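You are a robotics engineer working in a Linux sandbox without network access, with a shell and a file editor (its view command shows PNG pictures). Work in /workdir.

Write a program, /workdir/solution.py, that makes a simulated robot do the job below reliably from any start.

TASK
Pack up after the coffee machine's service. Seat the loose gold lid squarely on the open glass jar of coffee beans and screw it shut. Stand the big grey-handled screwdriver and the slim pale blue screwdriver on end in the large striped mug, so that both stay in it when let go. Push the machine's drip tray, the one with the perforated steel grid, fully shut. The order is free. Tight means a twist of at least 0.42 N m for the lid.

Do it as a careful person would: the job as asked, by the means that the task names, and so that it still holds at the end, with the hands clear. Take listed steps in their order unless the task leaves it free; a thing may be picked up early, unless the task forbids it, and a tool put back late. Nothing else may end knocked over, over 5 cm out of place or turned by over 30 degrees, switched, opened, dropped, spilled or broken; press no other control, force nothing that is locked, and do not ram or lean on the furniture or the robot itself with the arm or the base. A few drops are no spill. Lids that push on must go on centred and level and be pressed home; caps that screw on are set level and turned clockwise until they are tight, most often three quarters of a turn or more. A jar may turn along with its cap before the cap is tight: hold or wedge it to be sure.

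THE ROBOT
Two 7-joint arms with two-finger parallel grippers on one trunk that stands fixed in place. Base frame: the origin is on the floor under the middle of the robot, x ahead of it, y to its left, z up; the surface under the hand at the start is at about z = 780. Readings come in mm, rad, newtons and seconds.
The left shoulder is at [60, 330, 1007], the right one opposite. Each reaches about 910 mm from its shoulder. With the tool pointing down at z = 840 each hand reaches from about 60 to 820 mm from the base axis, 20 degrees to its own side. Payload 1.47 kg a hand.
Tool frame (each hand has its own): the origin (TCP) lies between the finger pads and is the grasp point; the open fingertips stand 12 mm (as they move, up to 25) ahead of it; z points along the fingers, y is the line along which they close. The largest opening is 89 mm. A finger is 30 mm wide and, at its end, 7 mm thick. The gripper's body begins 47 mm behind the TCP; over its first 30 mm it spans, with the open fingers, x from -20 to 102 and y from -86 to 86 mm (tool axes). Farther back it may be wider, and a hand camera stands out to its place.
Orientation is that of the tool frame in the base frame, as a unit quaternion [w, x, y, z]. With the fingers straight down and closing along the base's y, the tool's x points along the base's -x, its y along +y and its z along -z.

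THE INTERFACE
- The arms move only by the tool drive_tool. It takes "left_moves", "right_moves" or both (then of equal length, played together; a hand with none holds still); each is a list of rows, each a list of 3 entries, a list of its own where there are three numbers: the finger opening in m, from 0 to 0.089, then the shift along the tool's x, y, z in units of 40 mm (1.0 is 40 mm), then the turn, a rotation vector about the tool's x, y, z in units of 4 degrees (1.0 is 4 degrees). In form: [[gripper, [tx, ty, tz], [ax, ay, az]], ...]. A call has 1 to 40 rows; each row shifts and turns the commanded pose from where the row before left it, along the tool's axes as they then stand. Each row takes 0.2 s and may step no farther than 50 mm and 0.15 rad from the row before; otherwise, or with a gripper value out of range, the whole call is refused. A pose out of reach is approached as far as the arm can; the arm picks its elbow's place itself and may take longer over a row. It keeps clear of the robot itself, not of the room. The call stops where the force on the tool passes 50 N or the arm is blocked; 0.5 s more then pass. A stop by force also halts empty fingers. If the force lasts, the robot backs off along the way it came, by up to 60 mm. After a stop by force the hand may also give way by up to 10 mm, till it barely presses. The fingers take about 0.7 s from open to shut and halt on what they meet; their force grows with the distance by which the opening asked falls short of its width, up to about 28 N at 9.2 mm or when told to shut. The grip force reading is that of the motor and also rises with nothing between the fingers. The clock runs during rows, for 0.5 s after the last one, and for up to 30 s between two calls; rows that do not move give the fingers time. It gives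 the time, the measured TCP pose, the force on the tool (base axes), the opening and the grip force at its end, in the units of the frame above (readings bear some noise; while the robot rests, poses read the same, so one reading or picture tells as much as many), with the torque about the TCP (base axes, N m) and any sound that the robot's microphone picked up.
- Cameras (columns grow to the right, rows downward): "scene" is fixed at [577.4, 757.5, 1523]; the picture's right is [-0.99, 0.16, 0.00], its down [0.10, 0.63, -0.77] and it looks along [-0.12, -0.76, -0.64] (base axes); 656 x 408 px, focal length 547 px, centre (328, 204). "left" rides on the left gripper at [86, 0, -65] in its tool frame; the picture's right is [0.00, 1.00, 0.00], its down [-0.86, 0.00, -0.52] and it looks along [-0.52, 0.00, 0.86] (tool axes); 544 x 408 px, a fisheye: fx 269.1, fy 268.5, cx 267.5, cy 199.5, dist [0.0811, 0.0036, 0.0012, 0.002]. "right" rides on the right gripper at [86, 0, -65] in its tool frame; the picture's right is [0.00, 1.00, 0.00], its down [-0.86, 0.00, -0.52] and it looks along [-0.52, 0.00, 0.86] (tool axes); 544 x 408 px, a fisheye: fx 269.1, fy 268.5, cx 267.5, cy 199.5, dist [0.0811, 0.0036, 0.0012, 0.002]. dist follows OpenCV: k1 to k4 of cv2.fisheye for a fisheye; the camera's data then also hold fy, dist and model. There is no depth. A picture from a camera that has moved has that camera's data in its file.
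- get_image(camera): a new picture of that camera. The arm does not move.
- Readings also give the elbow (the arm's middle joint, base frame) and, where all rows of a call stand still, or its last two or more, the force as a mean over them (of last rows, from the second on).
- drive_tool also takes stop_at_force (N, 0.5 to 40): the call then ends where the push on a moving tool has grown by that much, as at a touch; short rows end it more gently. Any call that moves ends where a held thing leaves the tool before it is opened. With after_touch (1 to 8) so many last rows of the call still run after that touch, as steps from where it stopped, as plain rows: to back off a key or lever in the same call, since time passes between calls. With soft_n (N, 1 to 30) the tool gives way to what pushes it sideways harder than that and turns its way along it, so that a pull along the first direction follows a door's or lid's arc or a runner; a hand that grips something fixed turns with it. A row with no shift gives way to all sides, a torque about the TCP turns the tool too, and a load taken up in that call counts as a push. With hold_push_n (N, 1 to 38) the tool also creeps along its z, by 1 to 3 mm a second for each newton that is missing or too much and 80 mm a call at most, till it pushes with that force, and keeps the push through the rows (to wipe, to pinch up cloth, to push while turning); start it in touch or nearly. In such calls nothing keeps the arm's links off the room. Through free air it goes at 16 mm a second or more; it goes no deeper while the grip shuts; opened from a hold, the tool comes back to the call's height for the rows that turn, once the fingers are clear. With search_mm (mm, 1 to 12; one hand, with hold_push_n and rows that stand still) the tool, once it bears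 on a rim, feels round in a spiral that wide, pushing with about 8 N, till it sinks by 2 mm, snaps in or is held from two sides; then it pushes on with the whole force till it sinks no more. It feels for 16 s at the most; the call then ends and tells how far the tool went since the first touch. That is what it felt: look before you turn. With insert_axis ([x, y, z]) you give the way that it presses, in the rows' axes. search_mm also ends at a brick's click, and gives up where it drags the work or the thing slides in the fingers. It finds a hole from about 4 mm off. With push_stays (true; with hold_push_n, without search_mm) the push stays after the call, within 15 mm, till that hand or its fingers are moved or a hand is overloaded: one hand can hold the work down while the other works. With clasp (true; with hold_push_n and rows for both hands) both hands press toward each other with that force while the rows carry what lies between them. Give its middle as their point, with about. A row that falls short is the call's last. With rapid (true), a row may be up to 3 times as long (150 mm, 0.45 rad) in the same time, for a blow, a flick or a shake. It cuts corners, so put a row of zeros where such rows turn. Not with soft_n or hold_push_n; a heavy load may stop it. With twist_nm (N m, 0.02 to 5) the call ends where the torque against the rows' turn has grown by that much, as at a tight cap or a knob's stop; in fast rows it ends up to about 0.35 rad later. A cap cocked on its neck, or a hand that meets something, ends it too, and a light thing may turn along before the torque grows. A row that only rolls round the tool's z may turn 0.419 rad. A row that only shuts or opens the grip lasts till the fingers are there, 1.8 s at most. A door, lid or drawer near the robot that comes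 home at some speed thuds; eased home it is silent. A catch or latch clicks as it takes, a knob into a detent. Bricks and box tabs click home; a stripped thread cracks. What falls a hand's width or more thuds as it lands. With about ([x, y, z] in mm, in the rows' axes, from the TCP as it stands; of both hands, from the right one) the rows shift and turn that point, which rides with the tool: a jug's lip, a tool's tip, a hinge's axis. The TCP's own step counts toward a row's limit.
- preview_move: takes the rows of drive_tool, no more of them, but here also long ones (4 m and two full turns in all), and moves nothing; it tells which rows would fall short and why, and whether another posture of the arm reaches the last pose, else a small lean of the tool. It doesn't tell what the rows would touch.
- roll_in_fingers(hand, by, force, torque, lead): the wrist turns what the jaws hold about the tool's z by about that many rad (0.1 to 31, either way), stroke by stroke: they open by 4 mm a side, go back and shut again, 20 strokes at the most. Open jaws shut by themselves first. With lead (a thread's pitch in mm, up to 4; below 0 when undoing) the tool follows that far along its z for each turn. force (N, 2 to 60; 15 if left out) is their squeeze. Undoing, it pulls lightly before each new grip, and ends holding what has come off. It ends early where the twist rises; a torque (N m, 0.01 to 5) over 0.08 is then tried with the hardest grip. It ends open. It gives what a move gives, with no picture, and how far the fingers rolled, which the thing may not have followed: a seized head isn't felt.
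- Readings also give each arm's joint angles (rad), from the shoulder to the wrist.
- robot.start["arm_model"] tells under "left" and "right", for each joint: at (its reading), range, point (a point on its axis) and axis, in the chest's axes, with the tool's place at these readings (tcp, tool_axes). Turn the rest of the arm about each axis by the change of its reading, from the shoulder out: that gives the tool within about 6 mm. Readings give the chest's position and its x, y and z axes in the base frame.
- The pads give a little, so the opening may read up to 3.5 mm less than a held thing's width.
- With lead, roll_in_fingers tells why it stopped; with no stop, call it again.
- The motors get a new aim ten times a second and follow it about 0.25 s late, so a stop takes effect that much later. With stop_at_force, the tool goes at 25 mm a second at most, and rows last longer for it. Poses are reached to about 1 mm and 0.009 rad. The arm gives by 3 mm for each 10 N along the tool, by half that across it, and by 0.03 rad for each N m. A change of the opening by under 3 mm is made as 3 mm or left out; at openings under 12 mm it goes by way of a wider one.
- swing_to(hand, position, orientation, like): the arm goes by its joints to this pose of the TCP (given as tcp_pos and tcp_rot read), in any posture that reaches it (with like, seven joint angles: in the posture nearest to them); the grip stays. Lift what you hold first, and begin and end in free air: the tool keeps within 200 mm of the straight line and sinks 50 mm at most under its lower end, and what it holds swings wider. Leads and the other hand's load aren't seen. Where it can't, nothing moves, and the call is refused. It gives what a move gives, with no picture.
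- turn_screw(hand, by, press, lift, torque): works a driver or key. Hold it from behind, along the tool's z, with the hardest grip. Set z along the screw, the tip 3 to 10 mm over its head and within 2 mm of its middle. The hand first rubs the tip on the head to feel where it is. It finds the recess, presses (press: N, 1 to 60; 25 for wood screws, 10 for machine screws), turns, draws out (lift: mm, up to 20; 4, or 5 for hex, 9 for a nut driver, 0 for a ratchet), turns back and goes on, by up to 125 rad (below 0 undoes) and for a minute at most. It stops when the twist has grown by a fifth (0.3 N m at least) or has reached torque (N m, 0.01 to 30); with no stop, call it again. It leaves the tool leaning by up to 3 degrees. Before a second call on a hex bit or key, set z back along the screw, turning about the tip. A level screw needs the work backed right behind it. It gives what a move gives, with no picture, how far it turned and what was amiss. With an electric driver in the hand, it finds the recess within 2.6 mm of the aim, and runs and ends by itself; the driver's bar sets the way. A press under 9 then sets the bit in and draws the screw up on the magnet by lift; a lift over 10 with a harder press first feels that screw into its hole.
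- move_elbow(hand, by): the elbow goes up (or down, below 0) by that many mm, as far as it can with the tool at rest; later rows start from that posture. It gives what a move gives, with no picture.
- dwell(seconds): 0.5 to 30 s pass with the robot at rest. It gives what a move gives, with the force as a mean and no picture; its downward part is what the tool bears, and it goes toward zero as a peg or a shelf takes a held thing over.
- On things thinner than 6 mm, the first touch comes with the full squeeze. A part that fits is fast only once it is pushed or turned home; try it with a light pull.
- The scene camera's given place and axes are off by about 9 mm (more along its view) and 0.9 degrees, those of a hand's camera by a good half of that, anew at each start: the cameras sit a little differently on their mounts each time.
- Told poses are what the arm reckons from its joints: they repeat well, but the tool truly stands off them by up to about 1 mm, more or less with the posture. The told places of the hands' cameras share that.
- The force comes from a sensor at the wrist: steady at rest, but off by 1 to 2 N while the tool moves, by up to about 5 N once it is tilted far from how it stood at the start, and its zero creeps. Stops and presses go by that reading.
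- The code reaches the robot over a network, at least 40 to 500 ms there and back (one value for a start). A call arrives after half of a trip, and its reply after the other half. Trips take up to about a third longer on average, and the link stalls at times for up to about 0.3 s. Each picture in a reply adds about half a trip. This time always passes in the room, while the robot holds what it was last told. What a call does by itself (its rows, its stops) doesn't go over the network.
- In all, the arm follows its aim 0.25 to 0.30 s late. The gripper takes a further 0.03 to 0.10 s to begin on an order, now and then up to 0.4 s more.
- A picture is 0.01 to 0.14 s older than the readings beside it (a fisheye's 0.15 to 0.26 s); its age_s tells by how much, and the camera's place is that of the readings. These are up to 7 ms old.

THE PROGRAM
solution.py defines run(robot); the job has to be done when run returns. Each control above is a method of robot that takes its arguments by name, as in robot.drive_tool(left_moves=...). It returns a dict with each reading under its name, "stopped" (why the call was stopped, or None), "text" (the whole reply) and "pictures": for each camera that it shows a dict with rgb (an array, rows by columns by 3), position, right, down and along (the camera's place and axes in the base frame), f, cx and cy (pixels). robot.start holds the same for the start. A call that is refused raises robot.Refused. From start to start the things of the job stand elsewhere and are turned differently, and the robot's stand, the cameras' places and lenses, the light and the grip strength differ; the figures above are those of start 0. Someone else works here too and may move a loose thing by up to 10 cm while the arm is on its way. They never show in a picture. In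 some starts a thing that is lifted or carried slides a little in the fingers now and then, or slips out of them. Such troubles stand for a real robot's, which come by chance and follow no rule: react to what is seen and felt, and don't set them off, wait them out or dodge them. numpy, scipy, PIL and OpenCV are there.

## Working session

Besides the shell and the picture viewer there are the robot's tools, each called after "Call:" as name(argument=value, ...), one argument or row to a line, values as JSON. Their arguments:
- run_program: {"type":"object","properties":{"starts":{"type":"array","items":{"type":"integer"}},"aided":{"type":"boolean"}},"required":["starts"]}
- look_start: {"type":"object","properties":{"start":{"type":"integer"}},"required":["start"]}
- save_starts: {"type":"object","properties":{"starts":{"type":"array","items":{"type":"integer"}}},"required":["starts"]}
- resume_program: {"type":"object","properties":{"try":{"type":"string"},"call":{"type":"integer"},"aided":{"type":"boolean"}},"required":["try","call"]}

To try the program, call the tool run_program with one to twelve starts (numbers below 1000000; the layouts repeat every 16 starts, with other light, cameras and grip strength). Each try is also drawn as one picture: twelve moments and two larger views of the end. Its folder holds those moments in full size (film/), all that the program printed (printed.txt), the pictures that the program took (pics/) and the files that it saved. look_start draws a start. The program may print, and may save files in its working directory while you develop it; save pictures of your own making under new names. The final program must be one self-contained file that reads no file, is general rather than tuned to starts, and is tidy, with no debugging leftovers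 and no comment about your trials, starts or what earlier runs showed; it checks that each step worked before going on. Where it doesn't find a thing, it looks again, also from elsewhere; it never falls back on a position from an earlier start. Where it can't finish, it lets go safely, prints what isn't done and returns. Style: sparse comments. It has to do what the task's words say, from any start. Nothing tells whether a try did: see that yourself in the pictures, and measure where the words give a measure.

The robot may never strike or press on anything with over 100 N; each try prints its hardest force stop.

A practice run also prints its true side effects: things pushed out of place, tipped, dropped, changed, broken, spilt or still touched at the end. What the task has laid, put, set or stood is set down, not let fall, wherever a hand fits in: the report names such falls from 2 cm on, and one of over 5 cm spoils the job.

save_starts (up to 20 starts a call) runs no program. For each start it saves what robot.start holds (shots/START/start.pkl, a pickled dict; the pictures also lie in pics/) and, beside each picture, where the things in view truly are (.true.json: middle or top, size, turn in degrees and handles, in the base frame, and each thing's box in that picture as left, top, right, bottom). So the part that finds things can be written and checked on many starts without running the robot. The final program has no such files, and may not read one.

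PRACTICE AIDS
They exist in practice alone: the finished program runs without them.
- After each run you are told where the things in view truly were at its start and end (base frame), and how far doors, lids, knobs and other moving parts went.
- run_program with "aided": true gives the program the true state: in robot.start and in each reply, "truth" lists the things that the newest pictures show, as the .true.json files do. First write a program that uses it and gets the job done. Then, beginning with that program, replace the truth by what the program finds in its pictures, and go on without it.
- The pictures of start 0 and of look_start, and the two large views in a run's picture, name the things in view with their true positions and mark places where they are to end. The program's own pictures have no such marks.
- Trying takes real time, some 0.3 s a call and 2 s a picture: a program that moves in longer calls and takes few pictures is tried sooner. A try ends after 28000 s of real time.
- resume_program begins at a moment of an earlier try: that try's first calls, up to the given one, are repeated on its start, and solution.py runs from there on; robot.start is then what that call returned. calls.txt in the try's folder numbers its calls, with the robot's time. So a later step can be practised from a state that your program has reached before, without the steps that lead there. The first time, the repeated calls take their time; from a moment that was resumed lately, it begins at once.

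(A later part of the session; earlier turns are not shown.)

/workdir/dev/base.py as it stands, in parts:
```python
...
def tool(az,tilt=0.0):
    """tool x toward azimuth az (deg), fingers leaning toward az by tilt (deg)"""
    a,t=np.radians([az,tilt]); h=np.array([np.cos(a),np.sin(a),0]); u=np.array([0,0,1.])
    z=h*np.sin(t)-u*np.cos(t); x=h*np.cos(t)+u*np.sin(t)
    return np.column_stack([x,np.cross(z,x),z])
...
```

```bash
cd /workdir && cat > dev/kin.py <<'E'
import pickle, numpy as np
from scipy.spatial.transform import Rotation as Rot
import sys; sys.path.insert(0,'/workdir/dev')
from base import *
def rodr(v): return cv2.Rodrigues(np.asarray(v,float))[0]
class Kin:
    def __init__(s,start,h):
        m=start['arm_model'][h]; s.q0=np.array(m['at']); s.lim=np.array(m['range'])
        c=np.array(start['chest position']); A=np.array(start['chest axes']).T
        s.pt=np.array(m['point'])@A.T+c; s.ax=np.array(m['axis'])@A.T
        s.ax/=np.linalg.norm(s.ax,axis=1)[:,None]
        s.p=A@np.array(m['tcp'])+c; s.R=Rot.from_matrix(A@np.array(m['tool_axes']).T).as_matrix()
    def fk(s,q):
        R=np.eye(3); t=np.zeros(3); pts=[]; axs=[]
        for i in range(7):
            pts.append(R@s.pt[i]+t); axs.append(R@s.ax[i])
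            Ri=rodr(s.ax[i]*(q[i]-s.q0[i])); t=R@(s.pt[i]-Ri@s.pt[i])+t; R=R@Ri
        return R@s.p+t,R@s.R,np.array(pts),np.array(axs)
    def ik(s,p,R,q,it=60,margin=0.05):
        q=np.array(q,float)
        for _ in range(it):
            pp,RR,pts,axs=s.fk(q)
            e=np.r_[(p-pp)/300,cv2.Rodrigues(R@RR.T)[0].ravel()]
            if np.linalg.norm(e)<1e-3: break
            J=np.vstack([np.cross(axs,pp-pts).T/300,axs.T])
            dq=J.T@np.linalg.solve(J@J.T+1e-3*np.eye(6),e)
            dq*=min(1,0.3/np.abs(dq).max())
            q=np.clip(q+dq,s.lim[:,0]+margin,s.lim[:,1]-margin)
        return q,np.linalg.norm(e),pts
if __name__=='__main__':
    np.set_printoptions(precision=2,suppress=True,linewidth=200)
    d=pickle.load(open('/workdir/shots/0/start.pkl','rb'))
    k=Kin(d,'left'); q0=k.q0.copy(); q0[6]=0.5
    for x in (760,800,860,900):
        for t in (0,15,30,45):
            q,e,pts=k.ik(np.array([x,170,805.]),tool(0,t),q0)
            print(x,t,round(e,3),q,pts[3].round(),pts[5].round())
    print('mug')
    for mug in ([636,-9],[536,41],[586,-59]):
      for az in (180,135,90,45):
        for t in (-45,-30,-10):
            q0[6]=-2.56+np.radians(az-180)%(2*np.pi)
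            q,e,pts=k.ik(np.array([*mug,980.]),tool(az,t),q0)
            print(mug,az,t,round(e,3),q,pts[3].round(),pts[5].round())
E
python3 dev/kin.py
```

```text
760 0 0.001 [ 0.36  1.21 -0.42  0.65  0.41  1.33  0.11] [ 340.  246. 1064.] [ 684.  178. 1052.]
760 15 0.0 [ 0.52  0.91 -0.41  1.3   0.37  0.74  0.06] [ 297.  218. 1148.] [ 623.  174. 1024.]
760 30 0.0 [ 0.54  0.81 -0.34  1.61  0.27  0.26  0.12] [ 280.  218. 1173.] [571. 179. 981.]
760 45 0.0 [ 0.59  0.83 -0.42  1.79 -0.07 -0.18  0.49] [ 279.  209. 1169.] [538. 206. 932.]
800 0 0.105 [ 0.21  1.32 -0.    0.42  0.    1.37  0.21] [350. 267. 979.] [ 687.  195. 1046.]
800 15 0.0 [ 0.44  1.09 -0.41  0.97  0.38  0.88  0.08] [ 324.  229. 1100.] [ 663.  176. 1024.]
800 30 0.0 [ 0.5   0.94 -0.36  1.38  0.31  0.36  0.09] [ 301.  219. 1141.] [611. 177. 981.]
800 45 0.0 [ 0.52  0.92 -0.35  1.59  0.08 -0.09  0.32] [ 298.  215. 1144.] [575. 194. 929.]
860 0 0.282 [ 0.21  1.38 -0.05  0.32  0.05  1.39  0.19] [ 347.  270. 1059.] [ 691.  202. 1042.]
860 15 0.101 [ 0.24  1.3  -0.12  0.54  0.07  1.04  0.2 ] [351. 270. 987.] [ 692.  193. 1021.]
860 30 0.001 [ 0.4   1.2  -0.38  0.89  0.33  0.59  0.12] [ 335.  234. 1068.] [671. 179. 981.]
860 45 0.0 [ 0.44  1.12 -0.34  1.21  0.21  0.09  0.21] [ 325.  224. 1091.] [633. 186. 927.]
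900 0 0.401 [ 0.2   1.41 -0.08  0.27  0.09  1.4   0.17] [ 349.  272. 1049.] [ 694.  208. 1040.]
900 15 0.222 [ 0.21  1.35 -0.07  0.45  0.02  1.04  0.2 ] [350. 274. 972.] [ 691.  201. 1017.]
900 30 0.062 [ 0.22  1.57 -0.13  0.15  0.01  0.9   0.25] [ 351.  266. 1004.] [694. 193. 981.]
900 45 0.0 [ 0.38  1.32 -0.37  0.82  0.25  0.28  0.21] [ 342.  239. 1033.] [673. 186. 927.]
mug
[636, -9] 180 -45 0.0 [ 0.8   0.33 -0.23  1.84 -0.88  0.45 -1.83] [ 169.  236. 1268.] [ 448.   64. 1141.]
[636, -9] 180 -30 0.0 [ 0.83  0.39 -0.27  1.68 -0.3   0.67 -2.34] [ 178.  223. 1259.] [ 467.   45. 1167.]
[636, -9] 180 -10 0.0 [ 0.78  0.6  -0.32  1.24  0.1   1.17 -2.65] [ 220.  196. 1220.] [ 527.   27. 1211.]
[636, -9] 135 -45 0.0 [ 0.83  0.31 -0.3   1.9   1.01  0.28  2.04] [ 165.  239. 1270.] [ 447.   84. 1130.]
[636, -9] 135 -30 0.0 [ 0.83  0.37 -0.37  1.74  0.48  0.59  2.54] [ 176.  231. 1263.] [ 480.   86. 1162.]
[636, -9] 135 -10 0.0 [ 0.76  0.59 -0.36  1.27  0.27  1.16  2.74] [ 220.  202. 1223.] [ 536.   49. 1211.]
[636, -9] 90 -45 0.0 [ 0.72  0.56 -0.54  1.5   1.15  1.2   1.36] [ 223.  222. 1231.] [ 562.  154. 1165.]
[636, -9] 90 -30 0.0 [ 0.72  0.58 -0.47  1.37  0.82  1.18  1.61] [ 225.  217. 1227.] [ 560.  117. 1192.]
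[636, -9] 90 -10 0.0 [ 0.7   0.69 -0.38  1.1   0.41  1.34  1.9 ] [ 243.  200. 1203.] [ 564.   58. 1219.]
[636, -9] 45 -45 0.105 [0.16 1.08 0.4  0.56 0.37 1.81 1.25] [ 342.  246. 1057.] [ 668.  168. 1159.]
[636, -9] 45 -30 0.055 [0.26 1.01 0.31 0.56 0.23 1.75 1.27] [ 331.  228. 1075.] [ 643.  124. 1198.]
[636, -9] 45 -10 0.0 [ 0.59  0.92 -0.35  0.65  0.44  1.66  1.18] [ 288.  198. 1145.] [ 596.   51. 1228.]
[536, 41] 180 -45 0.001 [ 0.57 -0.01  0.04  2.24 -1.11  0.48 -1.62] [ 100.  301. 1301.] [ 359.  117. 1152.]
[536, 41] 180 -30 0.0 [ 0.78  0.03 -0.16  2.13 -0.52  0.61 -2.15] [ 109.  294. 1298.] [ 377.  105. 1173.]
[536, 41] 180 -10 0.0 [ 0.85  0.18 -0.3   1.83 -0.05  0.99 -2.55] [ 139.  263. 1286.] [ 431.   83. 1212.]
[536, 41] 135 -45 0.001 [ 1.64 -0.08 -1.03  2.35  0.89  0.09  2.08] [ 105.  322. 1301.] [ 347.  136. 1128.]
[536, 41] 135 -30 0.0 [ 0.97 -0.01 -0.44  2.21  0.29  0.45  2.65] [ 104.  306. 1300.] [ 382.  144. 1160.]
[536, 41] 135 -10 0.0 [ 0.87  0.17 -0.36  1.86  0.13  0.96  2.81] [ 137.  268. 1288.] [ 438.  104. 1210.]
[536, 41] 90 -45 0.001 [ 1.04  0.19 -0.79  2.    1.08  1.07  1.26] [ 140.  269. 1287.] [ 463.  199. 1171.]
[536, 41] 90 -30 0.0 [ 0.94  0.17 -0.6   1.92  0.71  1.    1.56] [ 139.  271. 1288.] [ 460.  164. 1194.]
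[536, 41] 90 -10 0.0 [ 0.86  0.24 -0.42  1.75  0.28  1.11  1.91] [ 151.  256. 1281.] [ 464.  109. 1219.]
[536, 41] 45 -45 0.0 [ 0.65  0.65 -0.59  1.3   0.94  1.84  0.84] [ 247.  225. 1214.] [ 594.  179. 1190.]
[536, 41] 45 -30 0.0 [ 0.74  0.51 -0.54  1.42  0.69  1.6   0.91] [ 212.  227. 1241.] [ 552.  143. 1217.]
[536, 41] 45 -10 0.0 [ 0.83  0.35 -0.42  1.57  0.31  1.32  1.12] [ 175.  237. 1265.] [ 495.   97. 1229.]
[586, -59] 180 -45 0.0 [ 0.81  0.3  -0.09  1.85 -0.96  0.58 -1.68] [ 158.  233. 1271.] [ 406.   16. 1148.]
[586, -59] 180 -30 0.0 [ 0.87  0.36 -0.17  1.7  -0.42  0.73 -2.16] [ 165.  221. 1263.] [ 426.    4. 1173.]
[586, -59] 180 -10 0.0 [ 0.85  0.54 -0.25  1.32  0.02  1.15 -2.51] [ 199.  192. 1231.] [ 483.  -14. 1212.]
[586, -59] 135 -45 0.0 [ 0.86  0.26 -0.19  2.    0.83  0.14  2.28] [ 149.  241. 1277.] [ 397.   48. 1119.]
[586, -59] 135 -30 0.0 [ 0.88  0.3  -0.28  1.83  0.32  0.52  2.75] [ 158.  234. 1271.] [ 435.   51. 1159.]
[586, -59] 135 -10 0.001 [ 0.84  0.52 -0.28  1.37  0.19  1.1   2.88] [ 197.  200. 1237.] [ 491.    9. 1210.]
[586, -59] 90 -45 0.0 [ 0.84  0.45 -0.49  1.65  1.13  1.05  1.41] [ 191.  220. 1251.] [ 511.  107. 1163.]
[586, -59] 90 -30 0.0 [ 0.82  0.47 -0.41  1.53  0.76  1.05  1.7 ] [ 195.  215. 1246.] [ 511.   73. 1189.]
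[586, -59] 90 -10 0.0 [ 0.8   0.59 -0.32  1.24  0.34  1.26  2.02] [ 215.  194. 1222.] [ 517.   16. 1217.]
[586, -59] 45 -45 0.001 [ 0.4   1.16 -0.19  0.37  0.91  1.92  1.27] [ 330.  227. 1078.] [ 646.  105. 1170.]
[586, -59] 45 -30 0.001 [ 0.58  0.92 -0.35  0.72  0.76  1.75  1.18] [ 290.  200. 1145.] [ 606.   60. 1208.]
[586, -59] 45 -10 0.001 [ 0.73  0.76 -0.31  0.94  0.38  1.53  1.26] [ 248.  183. 1185.] [ 549.    6. 1227.]
```

```bash
cd /workdir && cat > dev/base.py <<'E'
import pickle, time
import numpy as np, cv2
from scipy.spatial.transform import Rotation as Rot

def unit(v):
    v=np.asarray(v,float); return v/np.linalg.norm(v)
def quat_to_R(q): return Rot.from_quat([q[1],q[2],q[3],q[0]]).as_matrix()
def rodr(v): return cv2.Rodrigues(np.asarray(v,float))[0]
def rotvec(R): return Rot.from_matrix(R).as_rotvec()
def tool(az,tilt=0.0):
    a,t=np.radians([az,tilt]); h=np.array([np.cos(a),np.sin(a),0]); u=np.array([0,0,1.])
    z=h*np.sin(t)-u*np.cos(t); x=h*np.cos(t)+u*np.sin(t)
    return np.column_stack([x,np.cross(z,x),z])
class Kin:
    def __init__(s,start,h):
        m=start['arm_model'][h]; s.q0=np.array(m['at']); s.lim=np.array(m['range'])
        c=np.array(start['chest position']); A=np.array(start['chest axes']).T
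        s.pt=np.array(m['point'])@A.T+c; s.ax=np.array(m['axis'])@A.T
        s.ax/=np.linalg.norm(s.ax,axis=1)[:,None]
        s.p=A@np.array(m['tcp'])+c; s.R=Rot.from_matrix(A@np.array(m['tool_axes']).T).as_matrix()
    def fk(s,q):
        R=np.eye(3); t=np.zeros(3); pts=[]; axs=[]
        for i in range(7):
            pts.append(R@s.pt[i]+t); axs.append(R@s.ax[i])
            Ri=rodr(s.ax[i]*(q[i]-s.q0[i])); t=R@(s.pt[i]-Ri@s.pt[i])+t; R=R@Ri
        return R@s.p+t,R@s.R,np.array(pts),np.array(axs)
    def ik(s,p,R,q,it=40,margin=0.05,free=False):
        q=np.array(q,float); lo=s.lim[:,0]+margin; hi=s.lim[:,1]-margin
        if free: lo[6],hi[6]=-99,99
        for _ in range(it):
            pp,RR,pts,axs=s.fk(q)
            e=np.r_[(p-pp)/300,cv2.Rodrigues(R@RR.T)[0].ravel()]
            if np.linalg.norm(e)<1e-3: break
            J=np.vstack([np.cross(axs,pp-pts).T/300,axs.T])
            dq=J.T@np.linalg.solve(J@J.T+1e-3*np.eye(6),e)
            dq*=min(1,0.3/np.abs(dq).max())
            q=np.clip(q+dq,lo,hi)
        return q,np.linalg.norm(e),pts
class Dev:
    def __init__(s,robot):
        s.r=robot; s.last=robot.start; s.gap={h:robot.start[h+'_finger_gap']/1000 for h in('left','right')}; s.shots=[]; s.n=0
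        s.gap={h:min(0.089,g) for h,g in s.gap.items()}
        s.kin={h:Kin(robot.start,h) for h in('left','right')} if 'arm_model' in robot.start else None
        s.T={}; s.note(robot.start)
    def note(s,r):
        for t in r.get('truth') or []: s.T[t['name']]=t
    def pose(s,h): return np.array(s.last[h+'_tcp_pos'],float), quat_to_R(s.last[h+'_tcp_rot'])
    def rows(s,h,p,R,gap,step=40,ang=0.12):
        p0,R0=s.pose(h); p=np.asarray(p,float)
        ax=np.cross(R0[:,2],R[:,2]); sw=ax/max(np.linalg.norm(ax),1e-9)*np.arctan2(np.linalg.norm(ax),R0[:,2]@R[:,2])
        roll=rotvec((rodr(sw)@R0).T@R)[2]
        at=lambda u,roll:(p0+(p-p0)*u,rodr(sw*u)@R0@rodr([0,0,roll*u]))
        if abs(roll)>0.2:
            q=s.last[h+'_joint angles']
            for u in np.linspace(0,1,9)[1:]: q,e,_=s.kin[h].ik(*at(u,roll),q,free=True)
            if abs(q[6])>np.pi: roll-=2*np.pi*np.sign(roll)
        n=int(max(1,np.ceil(np.linalg.norm(p-p0)/step),np.ceil((np.linalg.norm(sw)+abs(roll))/ang)))
        out=[]
        for i in range(n):
            (a,A),(b,B)=at(i/n,roll),at((i+1)/n,roll)
            out.append([gap,list(map(float,A.T@(b-a)/40)),list(map(float,np.degrees(rotvec(A.T@B))/4))])
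        return out
    def show(s,h,tag=''):
        r=s.last; s.note(r)
        print(tag,'t',r['time_s'],h[0],r[h+'_tcp_pos'],r[h+'_tcp_rot'],'F',r[h+'_ft_force'],'T',r[h+'_ft_torque'],'gap',r[h+'_finger_gap'],r[h+'_grip_force'],'q',np.round(r[h+'_joint angles'],2).tolist(),'stop',r['stopped'],s.extra())
    def extra(s):
        return [l for l in s.last['text'].split('\n') if not l.startswith(('time_s','left_','right_','chest','left joints','right joints'))]
    def move(s,h,p,R=None,gap=None,step=40,ang=0.12,tag='',**kw):
        if R is None: R=s.pose(h)[1]
        if gap is not None: s.gap[h]=gap/1000
        rows=s.rows(h,p,R,s.gap[h],step,ang)
        for i in range(0,len(rows),40):
            s.last=s.r.drive_tool(**{h+'_moves':rows[i:i+40]},**kw)
            if s.last['stopped']: break
        s.show(h,tag+' ->'+str(np.round(p,1)))
        return s.last
    def raw(s,h,rows,tag='',**kw):
        s.last=s.r.drive_tool(**{h+'_moves':[[s.gap[h],list(map(float,np.array(t)/40)),list(map(float,np.array(a)/4))] for t,a in rows]},**kw); s.show(h,tag)
    def grip(s,h,gap):
        s.gap[h]=gap/1000
        s.last=s.r.drive_tool(**{h+'_moves':[[s.gap[h],[0,0,0],[0,0,0]]]*2}); s.show(h,'grip')
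    def snap(s,cam,tag=''):
        r=s.r.get_image(camera=cam); s.note(r)
        s.shots.append(dict(tag=tag,cam=cam,pic=r['pictures'][cam],truth=r.get('truth'),state={k:v for k,v in s.last.items() if k not in('pictures','truth','text')})); return r
    def save(s): pickle.dump(dict(shots=s.shots),open('shots.pkl','wb'))
E
cat > dev/exp2.py <<'E'
Z=[0,0,0]
def run(robot):
    d=Dev(robot)
    try: go(d,robot)
    finally: d.save()
def go(d,robot):
    hx,hy,hz=d.T['drip tray']['handles'][0]
    d.move('right',[hx-30,hy,1000]); d.snap('right','tray')
    d.move('right',[hx-45,hy,900],tool(180,-20),gap=0); d.snap('right','tray')
    d.move('right',[hx-45,hy,hz+8],tool(180,-20)); d.snap('right','tray'); d.snap('scene')
    d.move('right',[hx+10,hy,hz+8],step=8,stop_at_force=2)
    for i in range(6):
        p,_=d.pose('right'); r=d.move('right',[p[0]+25,hy,hz+8],step=8,stop_at_force=15)
        if r['stopped']: break
    d.snap('scene'); d.snap('right','trayshut'); print(d.T['drip tray'])
    p,_=d.pose('right'); d.move('right',p+[-60,0,0]); d.move('right',[hx-30,hy,1000],tool(180),gap=89);d.snap('right','trayshut')
    d.move('left',[380,220,1000]); d.snap('left','look')
    lid=np.array(d.T['lid']['centre']); jar=np.array(d.T['bean jar']['centre'])
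    d.move('left',[lid[0],lid[1],900]); d.snap('left','lid')
    d.move('left',[lid[0],lid[1],840]); d.snap('left','lid')
    d.move('left',[lid[0],lid[1],780],step=5,stop_at_force=4)
    d.move('left',[lid[0],lid[1],800.5])
    d.grip('left',0); d.snap('left','lidheld')
    d.move('left',[lid[0],lid[1],960]); d.snap('left','lidheld')
    d.move('left',[jar[0],jar[1],960]); d.snap('left','overjar')
    d.move('left',[jar[0],jar[1],925]); d.snap('left','overjar')
    d.move('left',[jar[0],jar[1],890],step=3,stop_at_force=5); d.snap('left','onjar'); d.snap('scene')
    print(d.T['lid'],d.T['bean jar'])
E
cat dev/base.py dev/exp2.py > solution.py
```

```text
(no output)
```

Call:
run_program(
  starts=[0],
  aided=true,
)

```text
start 0: the program ran to its end; ended at 48 s after 37 calls; force stops 0; side effects: bean jar/cap is still touched; picture: runs/003_start0/film.png
truly, at the start (base frame, mm): bean jar middle [405.0, 309.0, 839.0], turned 6.0 degrees; grey screwdriver middle [799.0, 170.0, 791.0], turned -178.0 degrees; striped mug middle [586.0, -9.0, 825.0], turned -149.0 degrees; blue screwdriver middle [688.0, 144.0, 787.0], turned -172.0 degrees; drip tray middle [553.0, -213.0, 805.0], slid to 115.0 (shut 0.0, open 230.0); cup size dial middle [568.0, -125.0, 1056.0], turned to 0.0 degrees (shut 0.0, open 120.0); power key middle [566.0, -178.0, 1053.0], slid to -0.0 (shut 0.0, open 2.0); coffee key middle [565.0, -206.0, 1053.0], slid to -0.0 (shut 0.0, open 2.0); rinse key middle [566.0, -234.0, 1053.0], slid to -0.0 (shut 0.0, open 2.0); aroma dial middle [568.0, -285.0, 1053.0], turned to 0.0 degrees (shut 0.0, open 120.0); rail bracket middle [641.0, -268.0, 1057.0], slid to 0.0 (shut 0.0, open 8.0); coffee spout middle [542.0,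 -206.0, 927.0], slid to 0.0 (shut 0.0, open 12.0); brew unit middle [702.0, -252.0, 945.0], turned 180.0 degrees; service door middle [697.0, -301.0, 957.0], turned to 0.0 degrees (shut 0.0, open 100.0); drip grid middle [460.0, -199.0, 813.0], turned 180.0 degrees; coffee machine middle [744.0, -199.0, 942.0], turned 180.0 degrees
truly, at the end (base frame, mm): bean jar middle [405.0, 309.0, 839.0], turned 6.0 degrees; grey screwdriver middle [799.0, 170.0, 791.0], turned -178.0 degrees; striped mug middle [586.0, -9.0, 825.0], turned -149.0 degrees; blue screwdriver middle [688.0, 144.0, 787.0], turned -172.0 degrees; drip tray middle [668.0, -213.0, 805.0], slid to -0.0 (shut 0.0, open 230.0); lid middle [405.0, 310.0, 897.0], turned 180.0 degrees; coffee spout middle [542.0, -206.0, 926.0], slid to 0.1 (shut 0.0, open 12.0); cup size dial middle [568.0, -125.0, 1056.0], turned to 0.0 degrees (shut 0.0, open 120.0); torch switch middle [663.0, 285.0, 816.0], slid to -0.0 (shut 0.0, open 6.0); drip grid middle [574.0, -199.0, 813.0], turned 180.0 degrees; pocket torch middle [672.0, 289.0, 797.0], turned 20.0 degrees; espresso cup middle [630.0, 450.0, 808.0], turned -160.0 degrees; rail bracket middle [641.0, -268.0, 1057.0], slid to 0.0 (shut 0.0, open 8.0); teaspoon middle [580.0, 570.0, 787.0], turned -128.0 degrees; brew unit middle [702.0, -252.0, 945.0], turned 180.0 degrees; service door middle [697.0, -301.0, 957.0], turned to 0.0 degrees (shut 0.0, open 100.0)
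truly, parts that move: drip tray slides from 0 (shut) to 230 (open) mm: 115 at the start, -0 to 115 on the way, -0 at the end; cup size dial turns from 0 (shut) to 120 (open) degrees: 0 at the start, 0 to 0 on the way, 0 at the end; power key slides from 0 (shut) to 2 (open) mm: -0 at the start, -0 to -0 on the way, -0 at the end; coffee key slides from 0 (shut) to 2 (open) mm: -0 at the start, -0 to -0 on the way, -0 at the end; rinse key slides from 0 (shut) to 2 (open) mm: -0 at the start, -0 to -0 on the way, -0 at the end; aroma dial turns from 0 (shut) to 120 (open) degrees: 0 at the start, 0 to 0 on the way, 0 at the end; rail bracket slides from 0 (shut) to 8 (open) mm: 0 at the start, 0 to 0 on the way, 0 at the end; coffee spout slides from 0 (shut) to 12 (open) mm: 0 at the start, 0 to 0.1 on the way, 0.1 at the end
ap 88.9 0.0 q [0.83, -0.3, -0.36, 2.53, -0.14, 0.9, -2.57] stop None []
 ->[380. 170. 840.] t 30.4 l [380.3, 170.1, 840.0] [-0.001, 0.001, 1.0, 0.0] F [-0.3, -0.2, 0.1] T [0.02, -0.04, 0.0] gap 88.9 0.1 q [0.84, -0.17, -0.39, 2.62, -0.1, 0.68, -2.61] stop None []
 ->[380. 170. 780.] t 34.3 l [380.9, 169.5, 792.5] [0.0, 0.001, 1.0, -0.001] F [-0.3, -0.1, 0.8] T [0.05, -0.02, 0.0] gap 88.9 0.0 q [0.85, -0.02, -0.39, 2.65, -0.01, 0.51, -2.67] stop stopped in row 12 (left hand): the force on the tool changed by as much as was asked; the commanded pose now lies on the row's line, as far along as the tool got ["stopped in row 12 (left hand): the force on the tool changed by as much as was asked; the commanded pose now lies on the row's line, as far along as the tool got"]
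 ->[380.  170.  800.5] t 35.4 l [380.1, 170.6, 800.7] [0.0, 0.0, 1.0, -0.001] F [-0.2, -0.2, 0.1] T [0.03, -0.04, -0.01] gap 88.9 0.0 q [0.85, -0.05, -0.39, 2.65, -0.04, 0.54, -2.66] stop None []
grip t 37.5 l [380.3, 170.4, 800.0] [0.0, 0.001, 1.0, 0.0] F [0.0, -0.2, 0.1] T [0.03, 0.0, -0.01] gap 70.7 28.0 q [0.85, -0.04, -0.39, 2.65, -0.03, 0.54, -2.66] stop None []
 ->[380. 170. 960.] t 40.0 l [378.5, 170.3, 960.4] [0.0, 0.001, 1.0, 0.0] F [0.2, -0.2, 0.0] T [0.03, 0.03, -0.01] gap 70.7 27.4 q [0.81, -0.4, -0.31, 2.43, -0.13, 1.09, -2.56] stop None []
 ->[405. 309. 960.] t 42.3 l [405.3, 308.9, 959.9] [0.0, 0.001, 1.0, -0.001] F [0.0, 0.1, 0.0] T [-0.01, 0.01, -0.01] gap 70.7 27.7 q [0.65, -0.48, -0.53, 2.46, -0.26, 1.12, -2.85] stop None []
 ->[405. 309. 925.] t 43.9 l [404.7, 308.6, 924.5] [0.0, 0.001, 1.0, 0.0] F [-0.3, -0.1, -0.2] T [0.02, -0.04, 0.0] gap 70.7 27.4 q [0.65, -0.44, -0.56, 2.53, -0.27, 1.01, -2.86] stop None []
 ->[405. 309. 890.] t 46.9 l [405.6, 309.2, 909.4] [0.0, 0.001, 1.0, 0.001] F [-0.2, -0.5, 0.6] T [0.1, 0.0, 0.0] gap 70.7 27.5 q [0.65, -0.41, -0.57, 2.56, -0.27, 0.95, -2.86] stop stopped in row 7 (left hand): the force on the tool changed by as much as was asked; the commanded pose now lies on the row's line, as far along as the tool got ["stopped in row 7 (left hand): the force on the tool changed by as much as was asked; the commanded pose now lies on the row's line, as far along as the tool got"]
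{'name': 'lid', 'centre': [405.0, 310.0, 897.0], 'size': [72.0, 71.0, 15.0], 'yaw': 180.0, 'tilt': 1, 'foot_top_z': [889.0, 905.0]} {'name': 'bean jar', 'centre': [405.0, 309.0, 839.0], 'size': [84.0, 84.0, 118.0], 'yaw': 6.0, 'tilt': 0, 'foot_top_z': [780.0, 899.0]}
```

```bash
cd /workdir && head -18 runs/003_start0/printed.txt | cut -c1-260; cat > dev/mont.py <<'E'
import pickle,sys,cv2,numpy as np
def mont(ims,cols,out,scale=1):
    h=max(i.shape[0] for i in ims); w=max(i.shape[1] for i in ims)
    ims=[np.pad(i,((0,h-i.shape[0]),(0,w-i.shape[1]),(0,0))) for i in ims]
    while len(ims)%cols: ims.append(np.zeros_like(ims[0]))
    g=np.vstack([np.hstack(ims[i:i+cols]) for i in range(0,len(ims),cols)])
    if scale!=1: g=cv2.resize(g,None,fx=scale,fy=scale,interpolation=cv2.INTER_AREA if scale<1 else cv2.INTER_CUBIC)
    cv2.imwrite(out,g[...,::-1])
if __name__=='__main__':
    S=pickle.load(open(sys.argv[1]+'/shots.pkl','rb'))['shots']
    idx=list(map(int,sys.argv[2:])) or range(len(S))
    ims=[]
    for i in idx:
        im=S[i]['pic']['rgb'].copy()
        if im.shape[1]>544: im=cv2.resize(im,(544,338),interpolation=cv2.INTER_AREA)
        cv2.putText(im,f"{i} {S[i]['tag']}",(4,16),0,0.55,(255,0,255),2); ims.append(im)
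    mont(ims,3,'/workdir/dev/z.png')
E
python3 dev/mont.py runs/003_start0 0 3 4 5 6 7 9 10 11 12 13 14 15
```

```text
 ->[ 365. -200. 1000.] t 2.0 r [364.9, -200.4, 1000.1] [0.001, 0.001, 1.0, 0.001] F [0.4, 0.1, -0.3] T [0.0, 0.06, 0.0] gap 88.9 0.0 q [0.26, -0.5, 0.11, 2.41, 0.06, 1.23, -2.79] stop None []
 ->[ 350. -200.  900.] t 4.2 r [350.4, -199.9, 900.3] [0.174, -0.001, 0.985, 0.0] F [0.0, 0.0, 0.1] T [-0.02, 0.01, 0.0] gap 0.0 22.4 q [0.27, -0.7, 0.27, 2.94, 0.01, 0.58, -2.65] stop None []
 ->[ 350. -200.  815.] t 6.3 r [349.6, -200.0, 815.1] [0.174, -0.002, 0.985, -0.001] F [0.0, 0.3, 0.2] T [-0.05, -0.01, -0.02] gap 0.0 22.0 q [0.09, -0.37, 0.44, 3.03, -0.12, 0.15, -2.5] stop None []
 ->[ 405. -200.  815.] t 9.6 r [372.3, -200.0, 814.8] [0.175, -0.001, 0.985, 0.0] F [-0.2, 0.4, -0.1] T [-0.06, -0.03, -0.02] gap 0.0 22.4 q [-0.01, -0.29, 0.47, 2.96, -0.19, 0.12, -2.49] stop stopped in row 4 (right hand): the force on the tool changed by as 
 ->[ 397.3 -200.   815. ] t 11.5 r [396.7, -200.2, 814.2] [0.172, -0.001, 0.985, 0.0] F [-2.6, 0.3, -1.9] T [0.02, 0.09, 0.0] gap 0.0 22.4 q [-0.12, -0.21, 0.52, 2.89, -0.28, 0.12, -2.47] stop None []
 ->[ 421.7 -200.   815. ] t 13.4 r [420.8, -200.5, 814.9] [0.172, -0.001, 0.985, -0.001] F [-3.0, -0.2, 0.3] T [0.0, 0.04, -0.01] gap 0.0 22.6 q [-0.23, -0.13, 0.57, 2.81, -0.38, 0.13, -2.42] stop None []
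 ->[ 445.8 -200.   815. ] t 15.3 r [446.9, -200.1, 816.0] [0.173, 0.0, 0.985, 0.0] F [-2.9, -0.4, 0.5] T [-0.07, 0.04, -0.05] gap 0.0 21.6 q [-0.3, -0.04, 0.6, 2.71, -0.52, 0.15, -2.35] stop None []
 ->[ 471.9 -200.   815. ] t 17.3 r [471.4, -199.8, 814.7] [0.174, -0.001, 0.985, -0.001] F [-2.4, 0.3, 0.2] T [0.02, 0.05, -0.01] gap 0.0 22.5 q [-0.33, 0.04, 0.58, 2.62, -0.65, 0.18, -2.27] stop None []
 ->[ 496.4 -200.   815. ] t 19.4 r [487.8, -199.9, 811.8] [0.167, -0.002, 0.986, -0.002] F [-1.4, 0.1, -1.3] T [0.01, 0.0, -0.01] gap 0.0 22.9 q [-0.32, 0.11, 0.56, 2.56, -0.69, 0.22, -2.26] stop stopped in row 4 (right hand): the force on the tool changed by 
{'name': 'drip tray', 'centre': [668.0, -213.0, 805.0], 'handles': [[510.0, -200.0, 807.0]], 'moves': 'slides', 'axis': [-1.0, 0.0, 0.0], 'now': -0.0, 'shut_open': [0.0, 230.0]}
 ->[ 427.8 -199.9  811.8] t 21.9 r [428.6, -200.6, 811.7] [0.168, -0.002, 0.986, -0.002] F [0.0, 0.5, -0.1] T [-0.07, 0.02, -0.03] gap 0.0 23.1 q [-0.28, -0.09, 0.6, 2.77, -0.45, 0.13, -2.39] stop None []
 ->[ 365. -200. 1000.] t 23.9 r [364.5, -199.1, 1000.2] [0.002, -0.002, 1.0, 0.0] F [-0.1, 0.0, 0.0] T [-0.01, 0.0, -0.01] gap 88.9 0.1 q [0.12, -0.52, 0.24, 2.41, 0.13, 1.23, -2.86] stop None []
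 ->[ 380  220 1000] t 26.4 l [379.5, 220.3, 999.8] [-0.002, 0.001, 1.0, 0.0] F [0.0, -0.1, 0.1] T [0.01, -0.01, 0.0] gap 88.9 0.0 q [0.78, -0.51, -0.37, 2.39, -0.19, 1.24, -2.64] stop None []
 ->[380. 170. 900.] t 28.5 l [380.7, 169.8, 900.0] [-0.002, 0.0, 1.0, 0.001] F [-0.1, -0.1, -0.1] T [0.0, -0.01, -0.01] gap 88.9 0.0 q [0.83, -0.3, -0.36, 2.53, -0.14, 0.9, -2.57] stop None []
 ->[380. 170. 840.] t 30.4 l [380.3, 170.1, 840.0] [-0.001, 0.001, 1.0, 0.0] F [-0.3, -0.2, 0.1] T [0.02, -0.04, 0.0] gap 88.9 0.1 q [0.84, -0.17, -0.39, 2.62, -0.1, 0.68, -2.61] stop None []
 ->[380. 170. 780.] t 34.3 l [380.9, 169.5, 792.5] [0.0, 0.001, 1.0, -0.001] F [-0.3, -0.1, 0.8] T [0.05, -0.02, 0.0] gap 88.9 0.0 q [0.85, -0.02, -0.39, 2.65, -0.01, 0.51, -2.67] stop stopped in row 12 (left hand): the force on the tool changed by as much as 
 ->[380.  170.  800.5] t 35.4 l [380.1, 170.6, 800.7] [0.0, 0.0, 1.0, -0.001] F [-0.2, -0.2, 0.1] T [0.03, -0.04, -0.01] gap 88.9 0.0 q [0.85, -0.05, -0.39, 2.65, -0.04, 0.54, -2.66] stop None []
grip t 37.5 l [380.3, 170.4, 800.0] [0.0, 0.001, 1.0, 0.0] F [0.0, -0.2, 0.1] T [0.03, 0.0, -0.01] gap 70.7 28.0 q [0.85, -0.04, -0.39, 2.65, -0.03, 0.54, -2.66] stop None []
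```

View /workdir/dev/z.png

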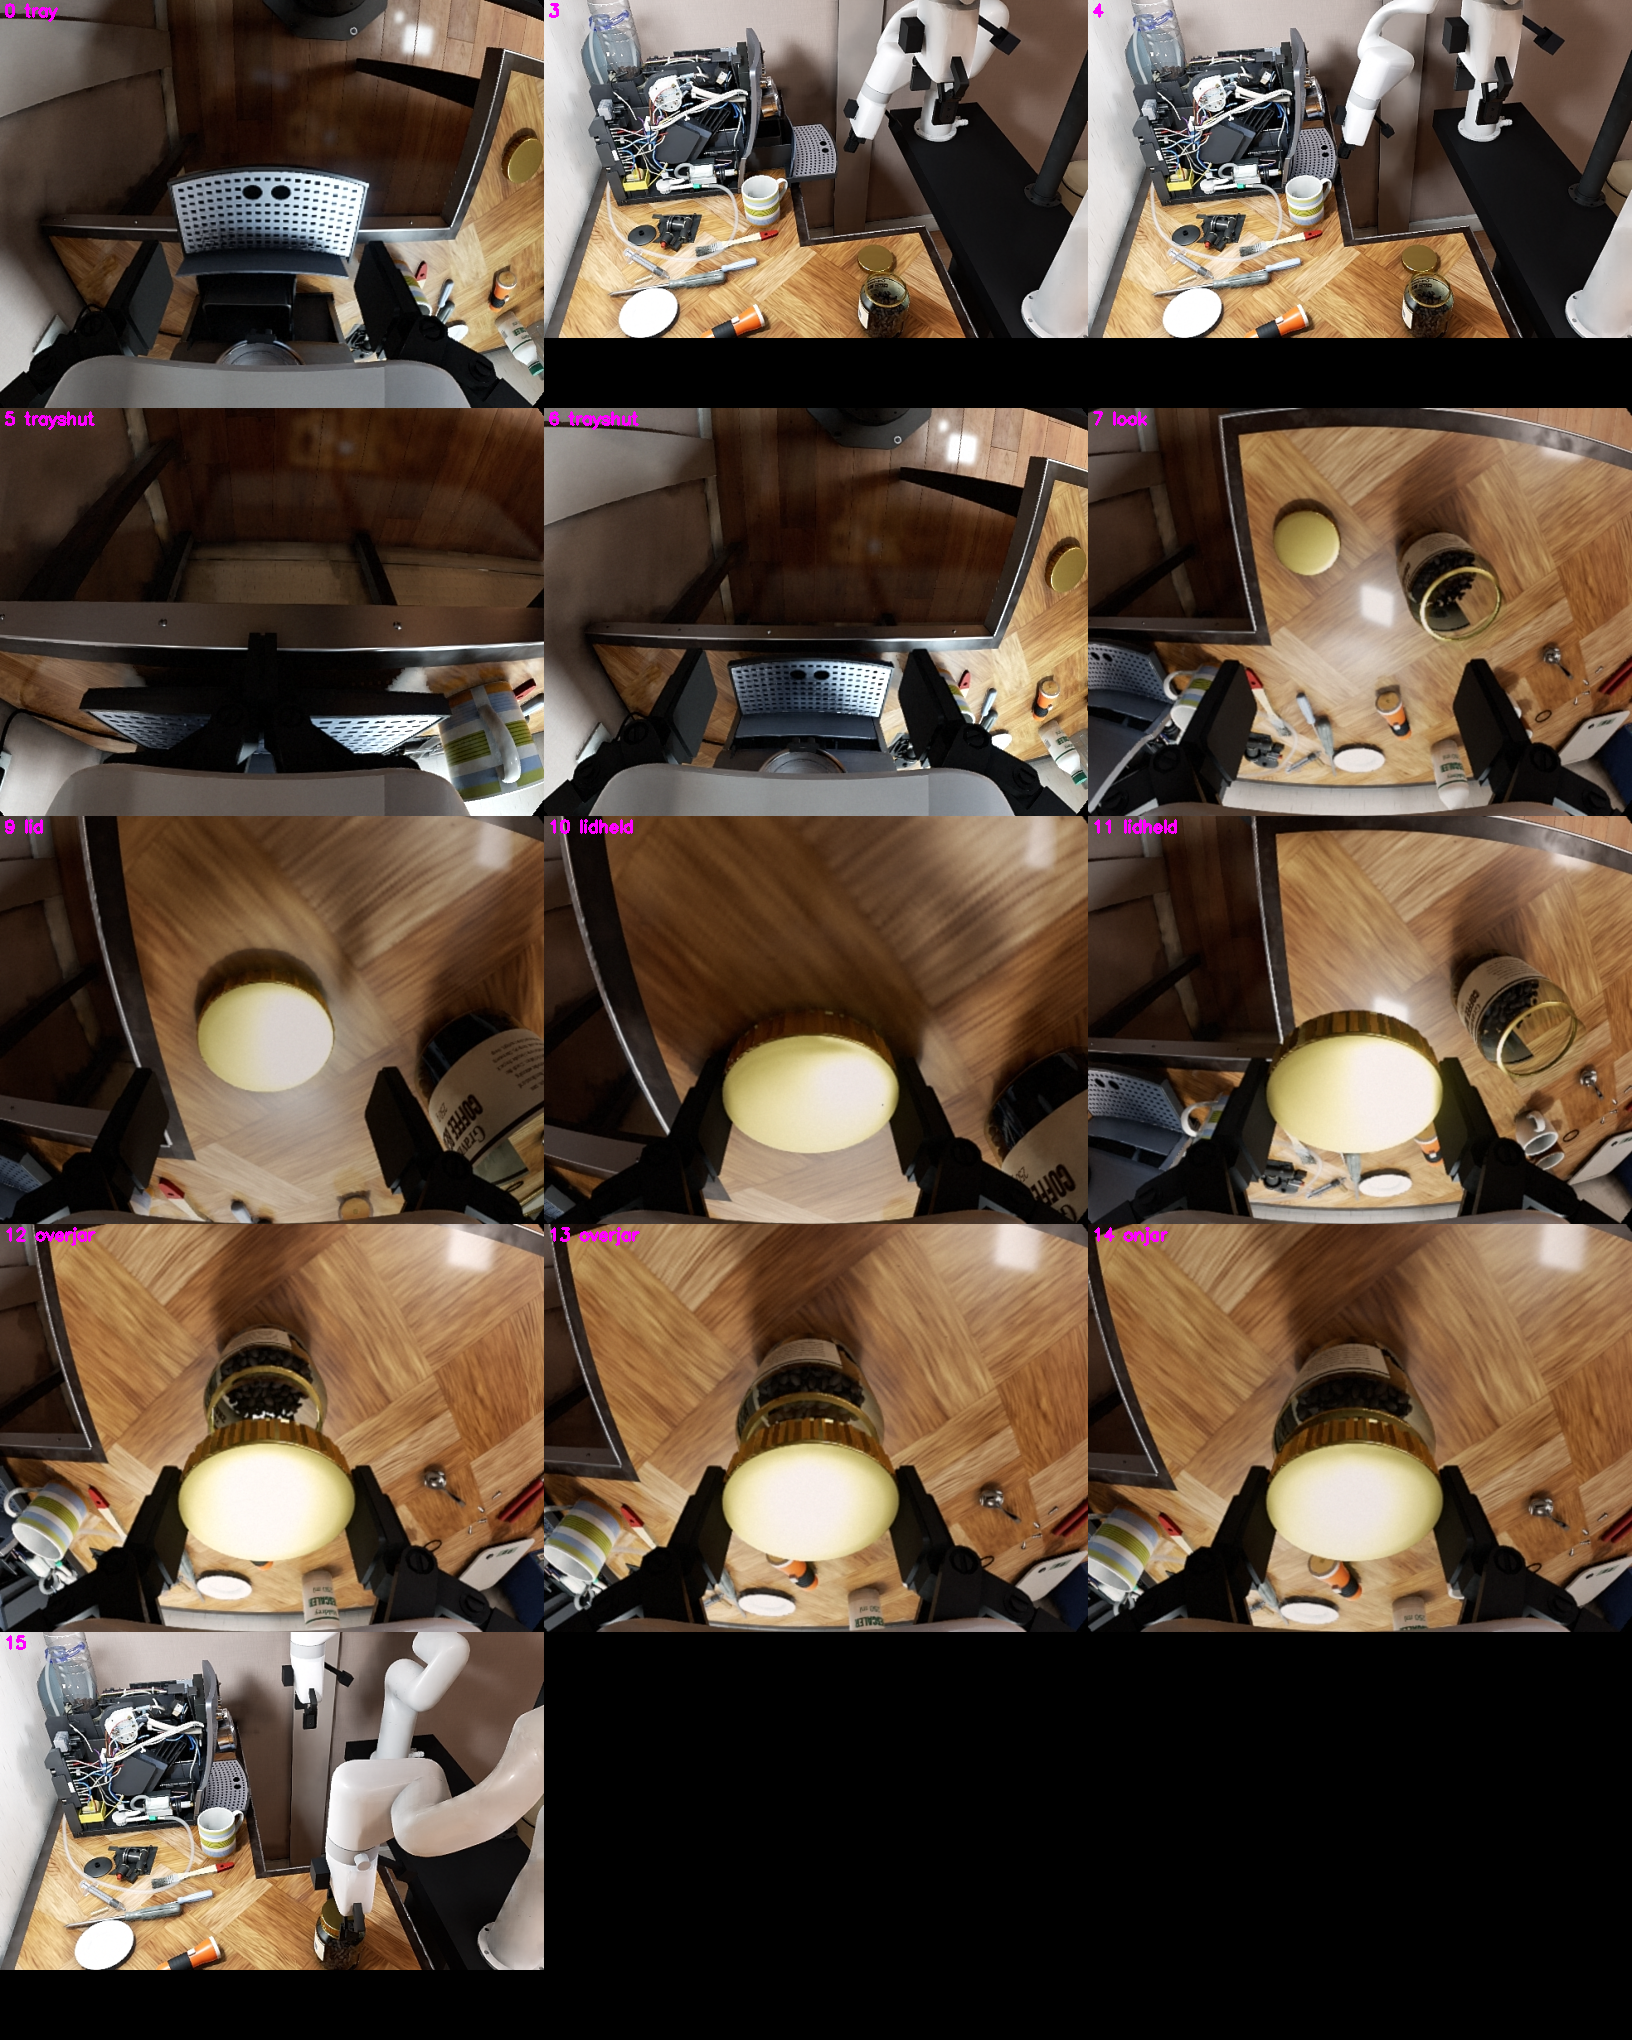

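```bash
cd /workdir && tail -4 runs/003_start0/calls.txt; cat > dev/exp3.py <<'E'
Z=[0,0,0]
def run(robot):
    d=Dev(robot)
    print('arm_model' in robot.start)
    try: go(d,robot)
    finally: d.save()
def go(d,robot):
    d.gap['left']=0.0
    print(robot.start['text'].split('\n')[-3])
    d.raw('left',[(Z,Z)]*4,hold_push_n=5)
    for i in range(10):
        d.raw('left',[(Z,[0,0,5])]*6+[(Z,Z)]*2,hold_push_n=5,twist_nm=0.5)
        d.snap('left'); print('   ',d.T['lid']['centre'],d.T['lid']['yaw'],d.T['lid']['tilt'],d.T['bean jar']['centre'],d.T['bean jar']['yaw'])
        if d.last['stopped']: break
    print(d.last['text'])
E
cat dev/base.py dev/exp3.py > solution.py
```

```text
34 44.3 s get_image
35 46.9 s drive_tool
36 47.2 s get_image
37 47.8 s get_image
```

Call:
resume_program(
  try="003_start0",
  call=35,
  aided=true,
)

```text
start 0: the program ran to its end; ended at 68 s after 21 calls; force stops 0; side effects: bean jar/cap is still touched; picture: runs/004_start0/film.png
truly, at the start (base frame, mm): bean jar middle [405.0, 309.0, 839.0], turned 6.0 degrees; grey screwdriver middle [799.0, 170.0, 791.0], turned -178.0 degrees; striped mug middle [586.0, -9.0, 825.0], turned -149.0 degrees; blue screwdriver middle [688.0, 144.0, 787.0], turned -172.0 degrees; drip tray middle [553.0, -213.0, 805.0], slid to 115.0 (shut 0.0, open 230.0); cup size dial middle [568.0, -125.0, 1056.0], turned to 0.0 degrees (shut 0.0, open 120.0); power key middle [566.0, -178.0, 1053.0], slid to -0.0 (shut 0.0, open 2.0); coffee key middle [565.0, -206.0, 1053.0], slid to -0.0 (shut 0.0, open 2.0); rinse key middle [566.0, -234.0, 1053.0], slid to -0.0 (shut 0.0, open 2.0); aroma dial middle [568.0, -285.0, 1053.0], turned to 0.0 degrees (shut 0.0,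 open 120.0); rail bracket middle [641.0, -268.0, 1057.0], slid to 0.0 (shut 0.0, open 8.0); coffee spout middle [542.0, -206.0, 927.0], slid to 0.0 (shut 0.0, open 12.0); brew unit middle [702.0, -252.0, 945.0], turned 180.0 degrees; service door middle [697.0, -301.0, 957.0], turned to 0.0 degrees (shut 0.0, open 100.0); drip grid middle [460.0, -199.0, 813.0], turned 180.0 degrees; coffee machine middle [744.0, -199.0, 942.0], turned 180.0 degrees
truly, at the end (base frame, mm): bean jar middle [399.0, 303.0, 841.0], turned -30.0 degrees; grey screwdriver middle [799.0, 170.0, 791.0], turned -178.0 degrees; striped mug middle [586.0, -9.0, 825.0], turned -149.0 degrees; blue screwdriver middle [688.0, 144.0, 787.0], turned -172.0 degrees; drip tray middle [668.0, -213.0, 805.0], slid to -0.0 (shut 0.0, open 230.0); lid middle [401.0, 303.0, 899.0], turned 116.0 degrees; coffee spout middle [542.0, -206.0, 926.0], slid to 0.1 (shut 0.0, open 12.0); cup size dial middle [568.0, -125.0, 1056.0], turned to 0.0 degrees (shut 0.0, open 120.0); torch switch middle [663.0, 285.0, 816.0], slid to -0.0 (shut 0.0, open 6.0); drip grid middle [574.0, -199.0, 813.0], turned 180.0 degrees; pocket torch middle [672.0, 289.0, 797.0], turned 20.0 degrees; rail bracket middle [641.0, -268.0, 1057.0], slid to 0.0 (shut 0.0, open 8.0); espresso cup middle [630.0, 450.0, 808.0], turned -160.0 degrees; teaspoon middle [580.0, 570.0, 787.0], turned -128.0 degrees; brew unit middle [702.0, -252.0, 945.0], turned 180.0 degrees; service door middle [697.0, -301.0, 957.0], turned to 0.0 degrees (shut 0.0, open 100.0)
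truly, parts that move: drip tray slides from 0 (shut) to 230 (open) mm: 115 at the start, -0 to 115 on the way, -0 at the end; cup size dial turns from 0 (shut) to 120 (open) degrees: 0 at the start, 0 to 0 on the way, 0 at the end; power key slides from 0 (shut) to 2 (open) mm: -0 at the start, -0 to -0 on the way, -0 at the end; coffee key slides from 0 (shut) to 2 (open) mm: -0 at the start, -0 to -0 on the way, -0 at the end; rinse key slides from 0 (shut) to 2 (open) mm: -0 at the start, -0 to -0 on the way, -0 at the end; aroma dial turns from 0 (shut) to 120 (open) degrees: 0 at the start, 0 to 0 on the way, 0 at the end; rail bracket slides from 0 (shut) to 8 (open) mm: 0 at the start, 0 to 0 on the way, 0 at the end; coffee spout slides from 0 (shut) to 12 (open) mm: 0 at the start, 0 to 0.1 on the way, 0.1 at the end
40.0] -29.0
 t 62.6 l [403.2, 304.5, 909.8] [-0.005, 0.525, 0.851, 0.001] F [-0.1, -0.2, -2.9] T [0.02, -0.01, -0.01] gap 70.3 27.3 q [2.0, -2.01, -0.91, 2.4, -1.39, 2.34, -3.06] stop None ['left hand out of reach, approached as far as the arm can: row 1 (row 1: joint 2, 7 at its end (1 is at the shoulder); short by 0.0 mm and 0.087 rad)']
    [403.0, 305.0, 898.0] 117.0 1 [402.0, 306.0, 840.0] -29.0
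 t 64.2 l [402.1, 303.5, 909.9] [-0.004, 0.525, 0.851, 0.0] F [-0.1, -0.3, -3.1] T [0.04, -0.02, 0.0] gap 70.3 27.7 q [2.0, -2.01, -0.91, 2.4, -1.39, 2.34, -3.06] stop None ['left hand out of reach, approached as far as the arm can: row 1 (row 1: joint 2, 7 at its end (1 is at the shoulder); short by 0.0 mm and 0.087 rad)']
    [402.0, 305.0, 898.0] 117.0 1 [401.0, 305.0, 840.0] -29.0
 t 65.9 l [402.0, 302.4, 911.3] [-0.004, 0.529, 0.848, 0.0] F [0.0, -0.3, -2.9] T [0.05, -0.01, -0.01] gap 70.3 27.5 q [2.01, -2.0, -0.91, 2.4, -1.38, 2.33, -3.06] stop None ['left hand out of reach, approached as far as the arm can: row 1 (row 1: joint 2, 7 at its end (1 is at the shoulder); short by 0.0 mm and 0.087 rad)']
    [402.0, 304.0, 899.0] 116.0 1 [400.0, 304.0, 841.0] -30.0
 t 67.6 l [400.7, 301.6, 911.2] [-0.004, 0.529, 0.848, 0.0] F [-0.1, -0.3, -2.8] T [0.04, -0.01, -0.01] gap 70.3 27.1 q [2.01, -2.01, -0.9, 2.41, -1.38, 2.34, -3.06] stop None ['left hand out of reach, approached as far as the arm can: row 1 (row 1: joint 2, 7 at its end (1 is at the shoulder); short by 0.0 mm and 0.087 rad)']
    [401.0, 303.0, 899.0] 116.0 1 [399.0, 303.0, 841.0] -30.0
time_s: 67.6
left_tcp_pos: [400.7, 301.6, 911.2]
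left_tcp_rot: [-0.004, 0.529, 0.848, 0.0]
left_ft_force: [-0.1, -0.3, -2.8]
left_ft_torque: [0.04, -0.01, -0.01]
left_finger_gap: 70.3
left_grip_force: 27.1
left_joint angles: [2.012, -2.009, -0.904, 2.407, -1.384, 2.34, -3.058]
left_elbow: [216.0, 565.1, 912.1]
left hand out of reach, approached as far as the arm can: row 1 (row 1: joint 2, 7 at its end (1 is at the shoulder); short by 0.0 mm and 0.087 rad)
right_tcp_pos: [364.8, -199.4, 1000.5]
right_tcp_rot: [-0.001, 0.001, 1.0, -0.001]
right_ft_force: [0.1, 0.3, 0.0]
right_ft_torque: [-0.05, 0.0, 0.0]
right_finger_gap: 88.9
right_grip_force: 0.1
right_joint angles: [0.115, -0.511, 0.244, 2.407, 0.124, 1.237, -2.854]
right_elbow: [-40.0, -329.0, 1287.0]
left joints allow a turn about the tool's z of: [0.0, -6.283]
chest position: [-0.0, -0.1, 1007.0]
chest axes: [[1.0, 0.0, 0.0], [0.0, 1.0, 0.0], [0.0, 0.0, 1.0]]
```

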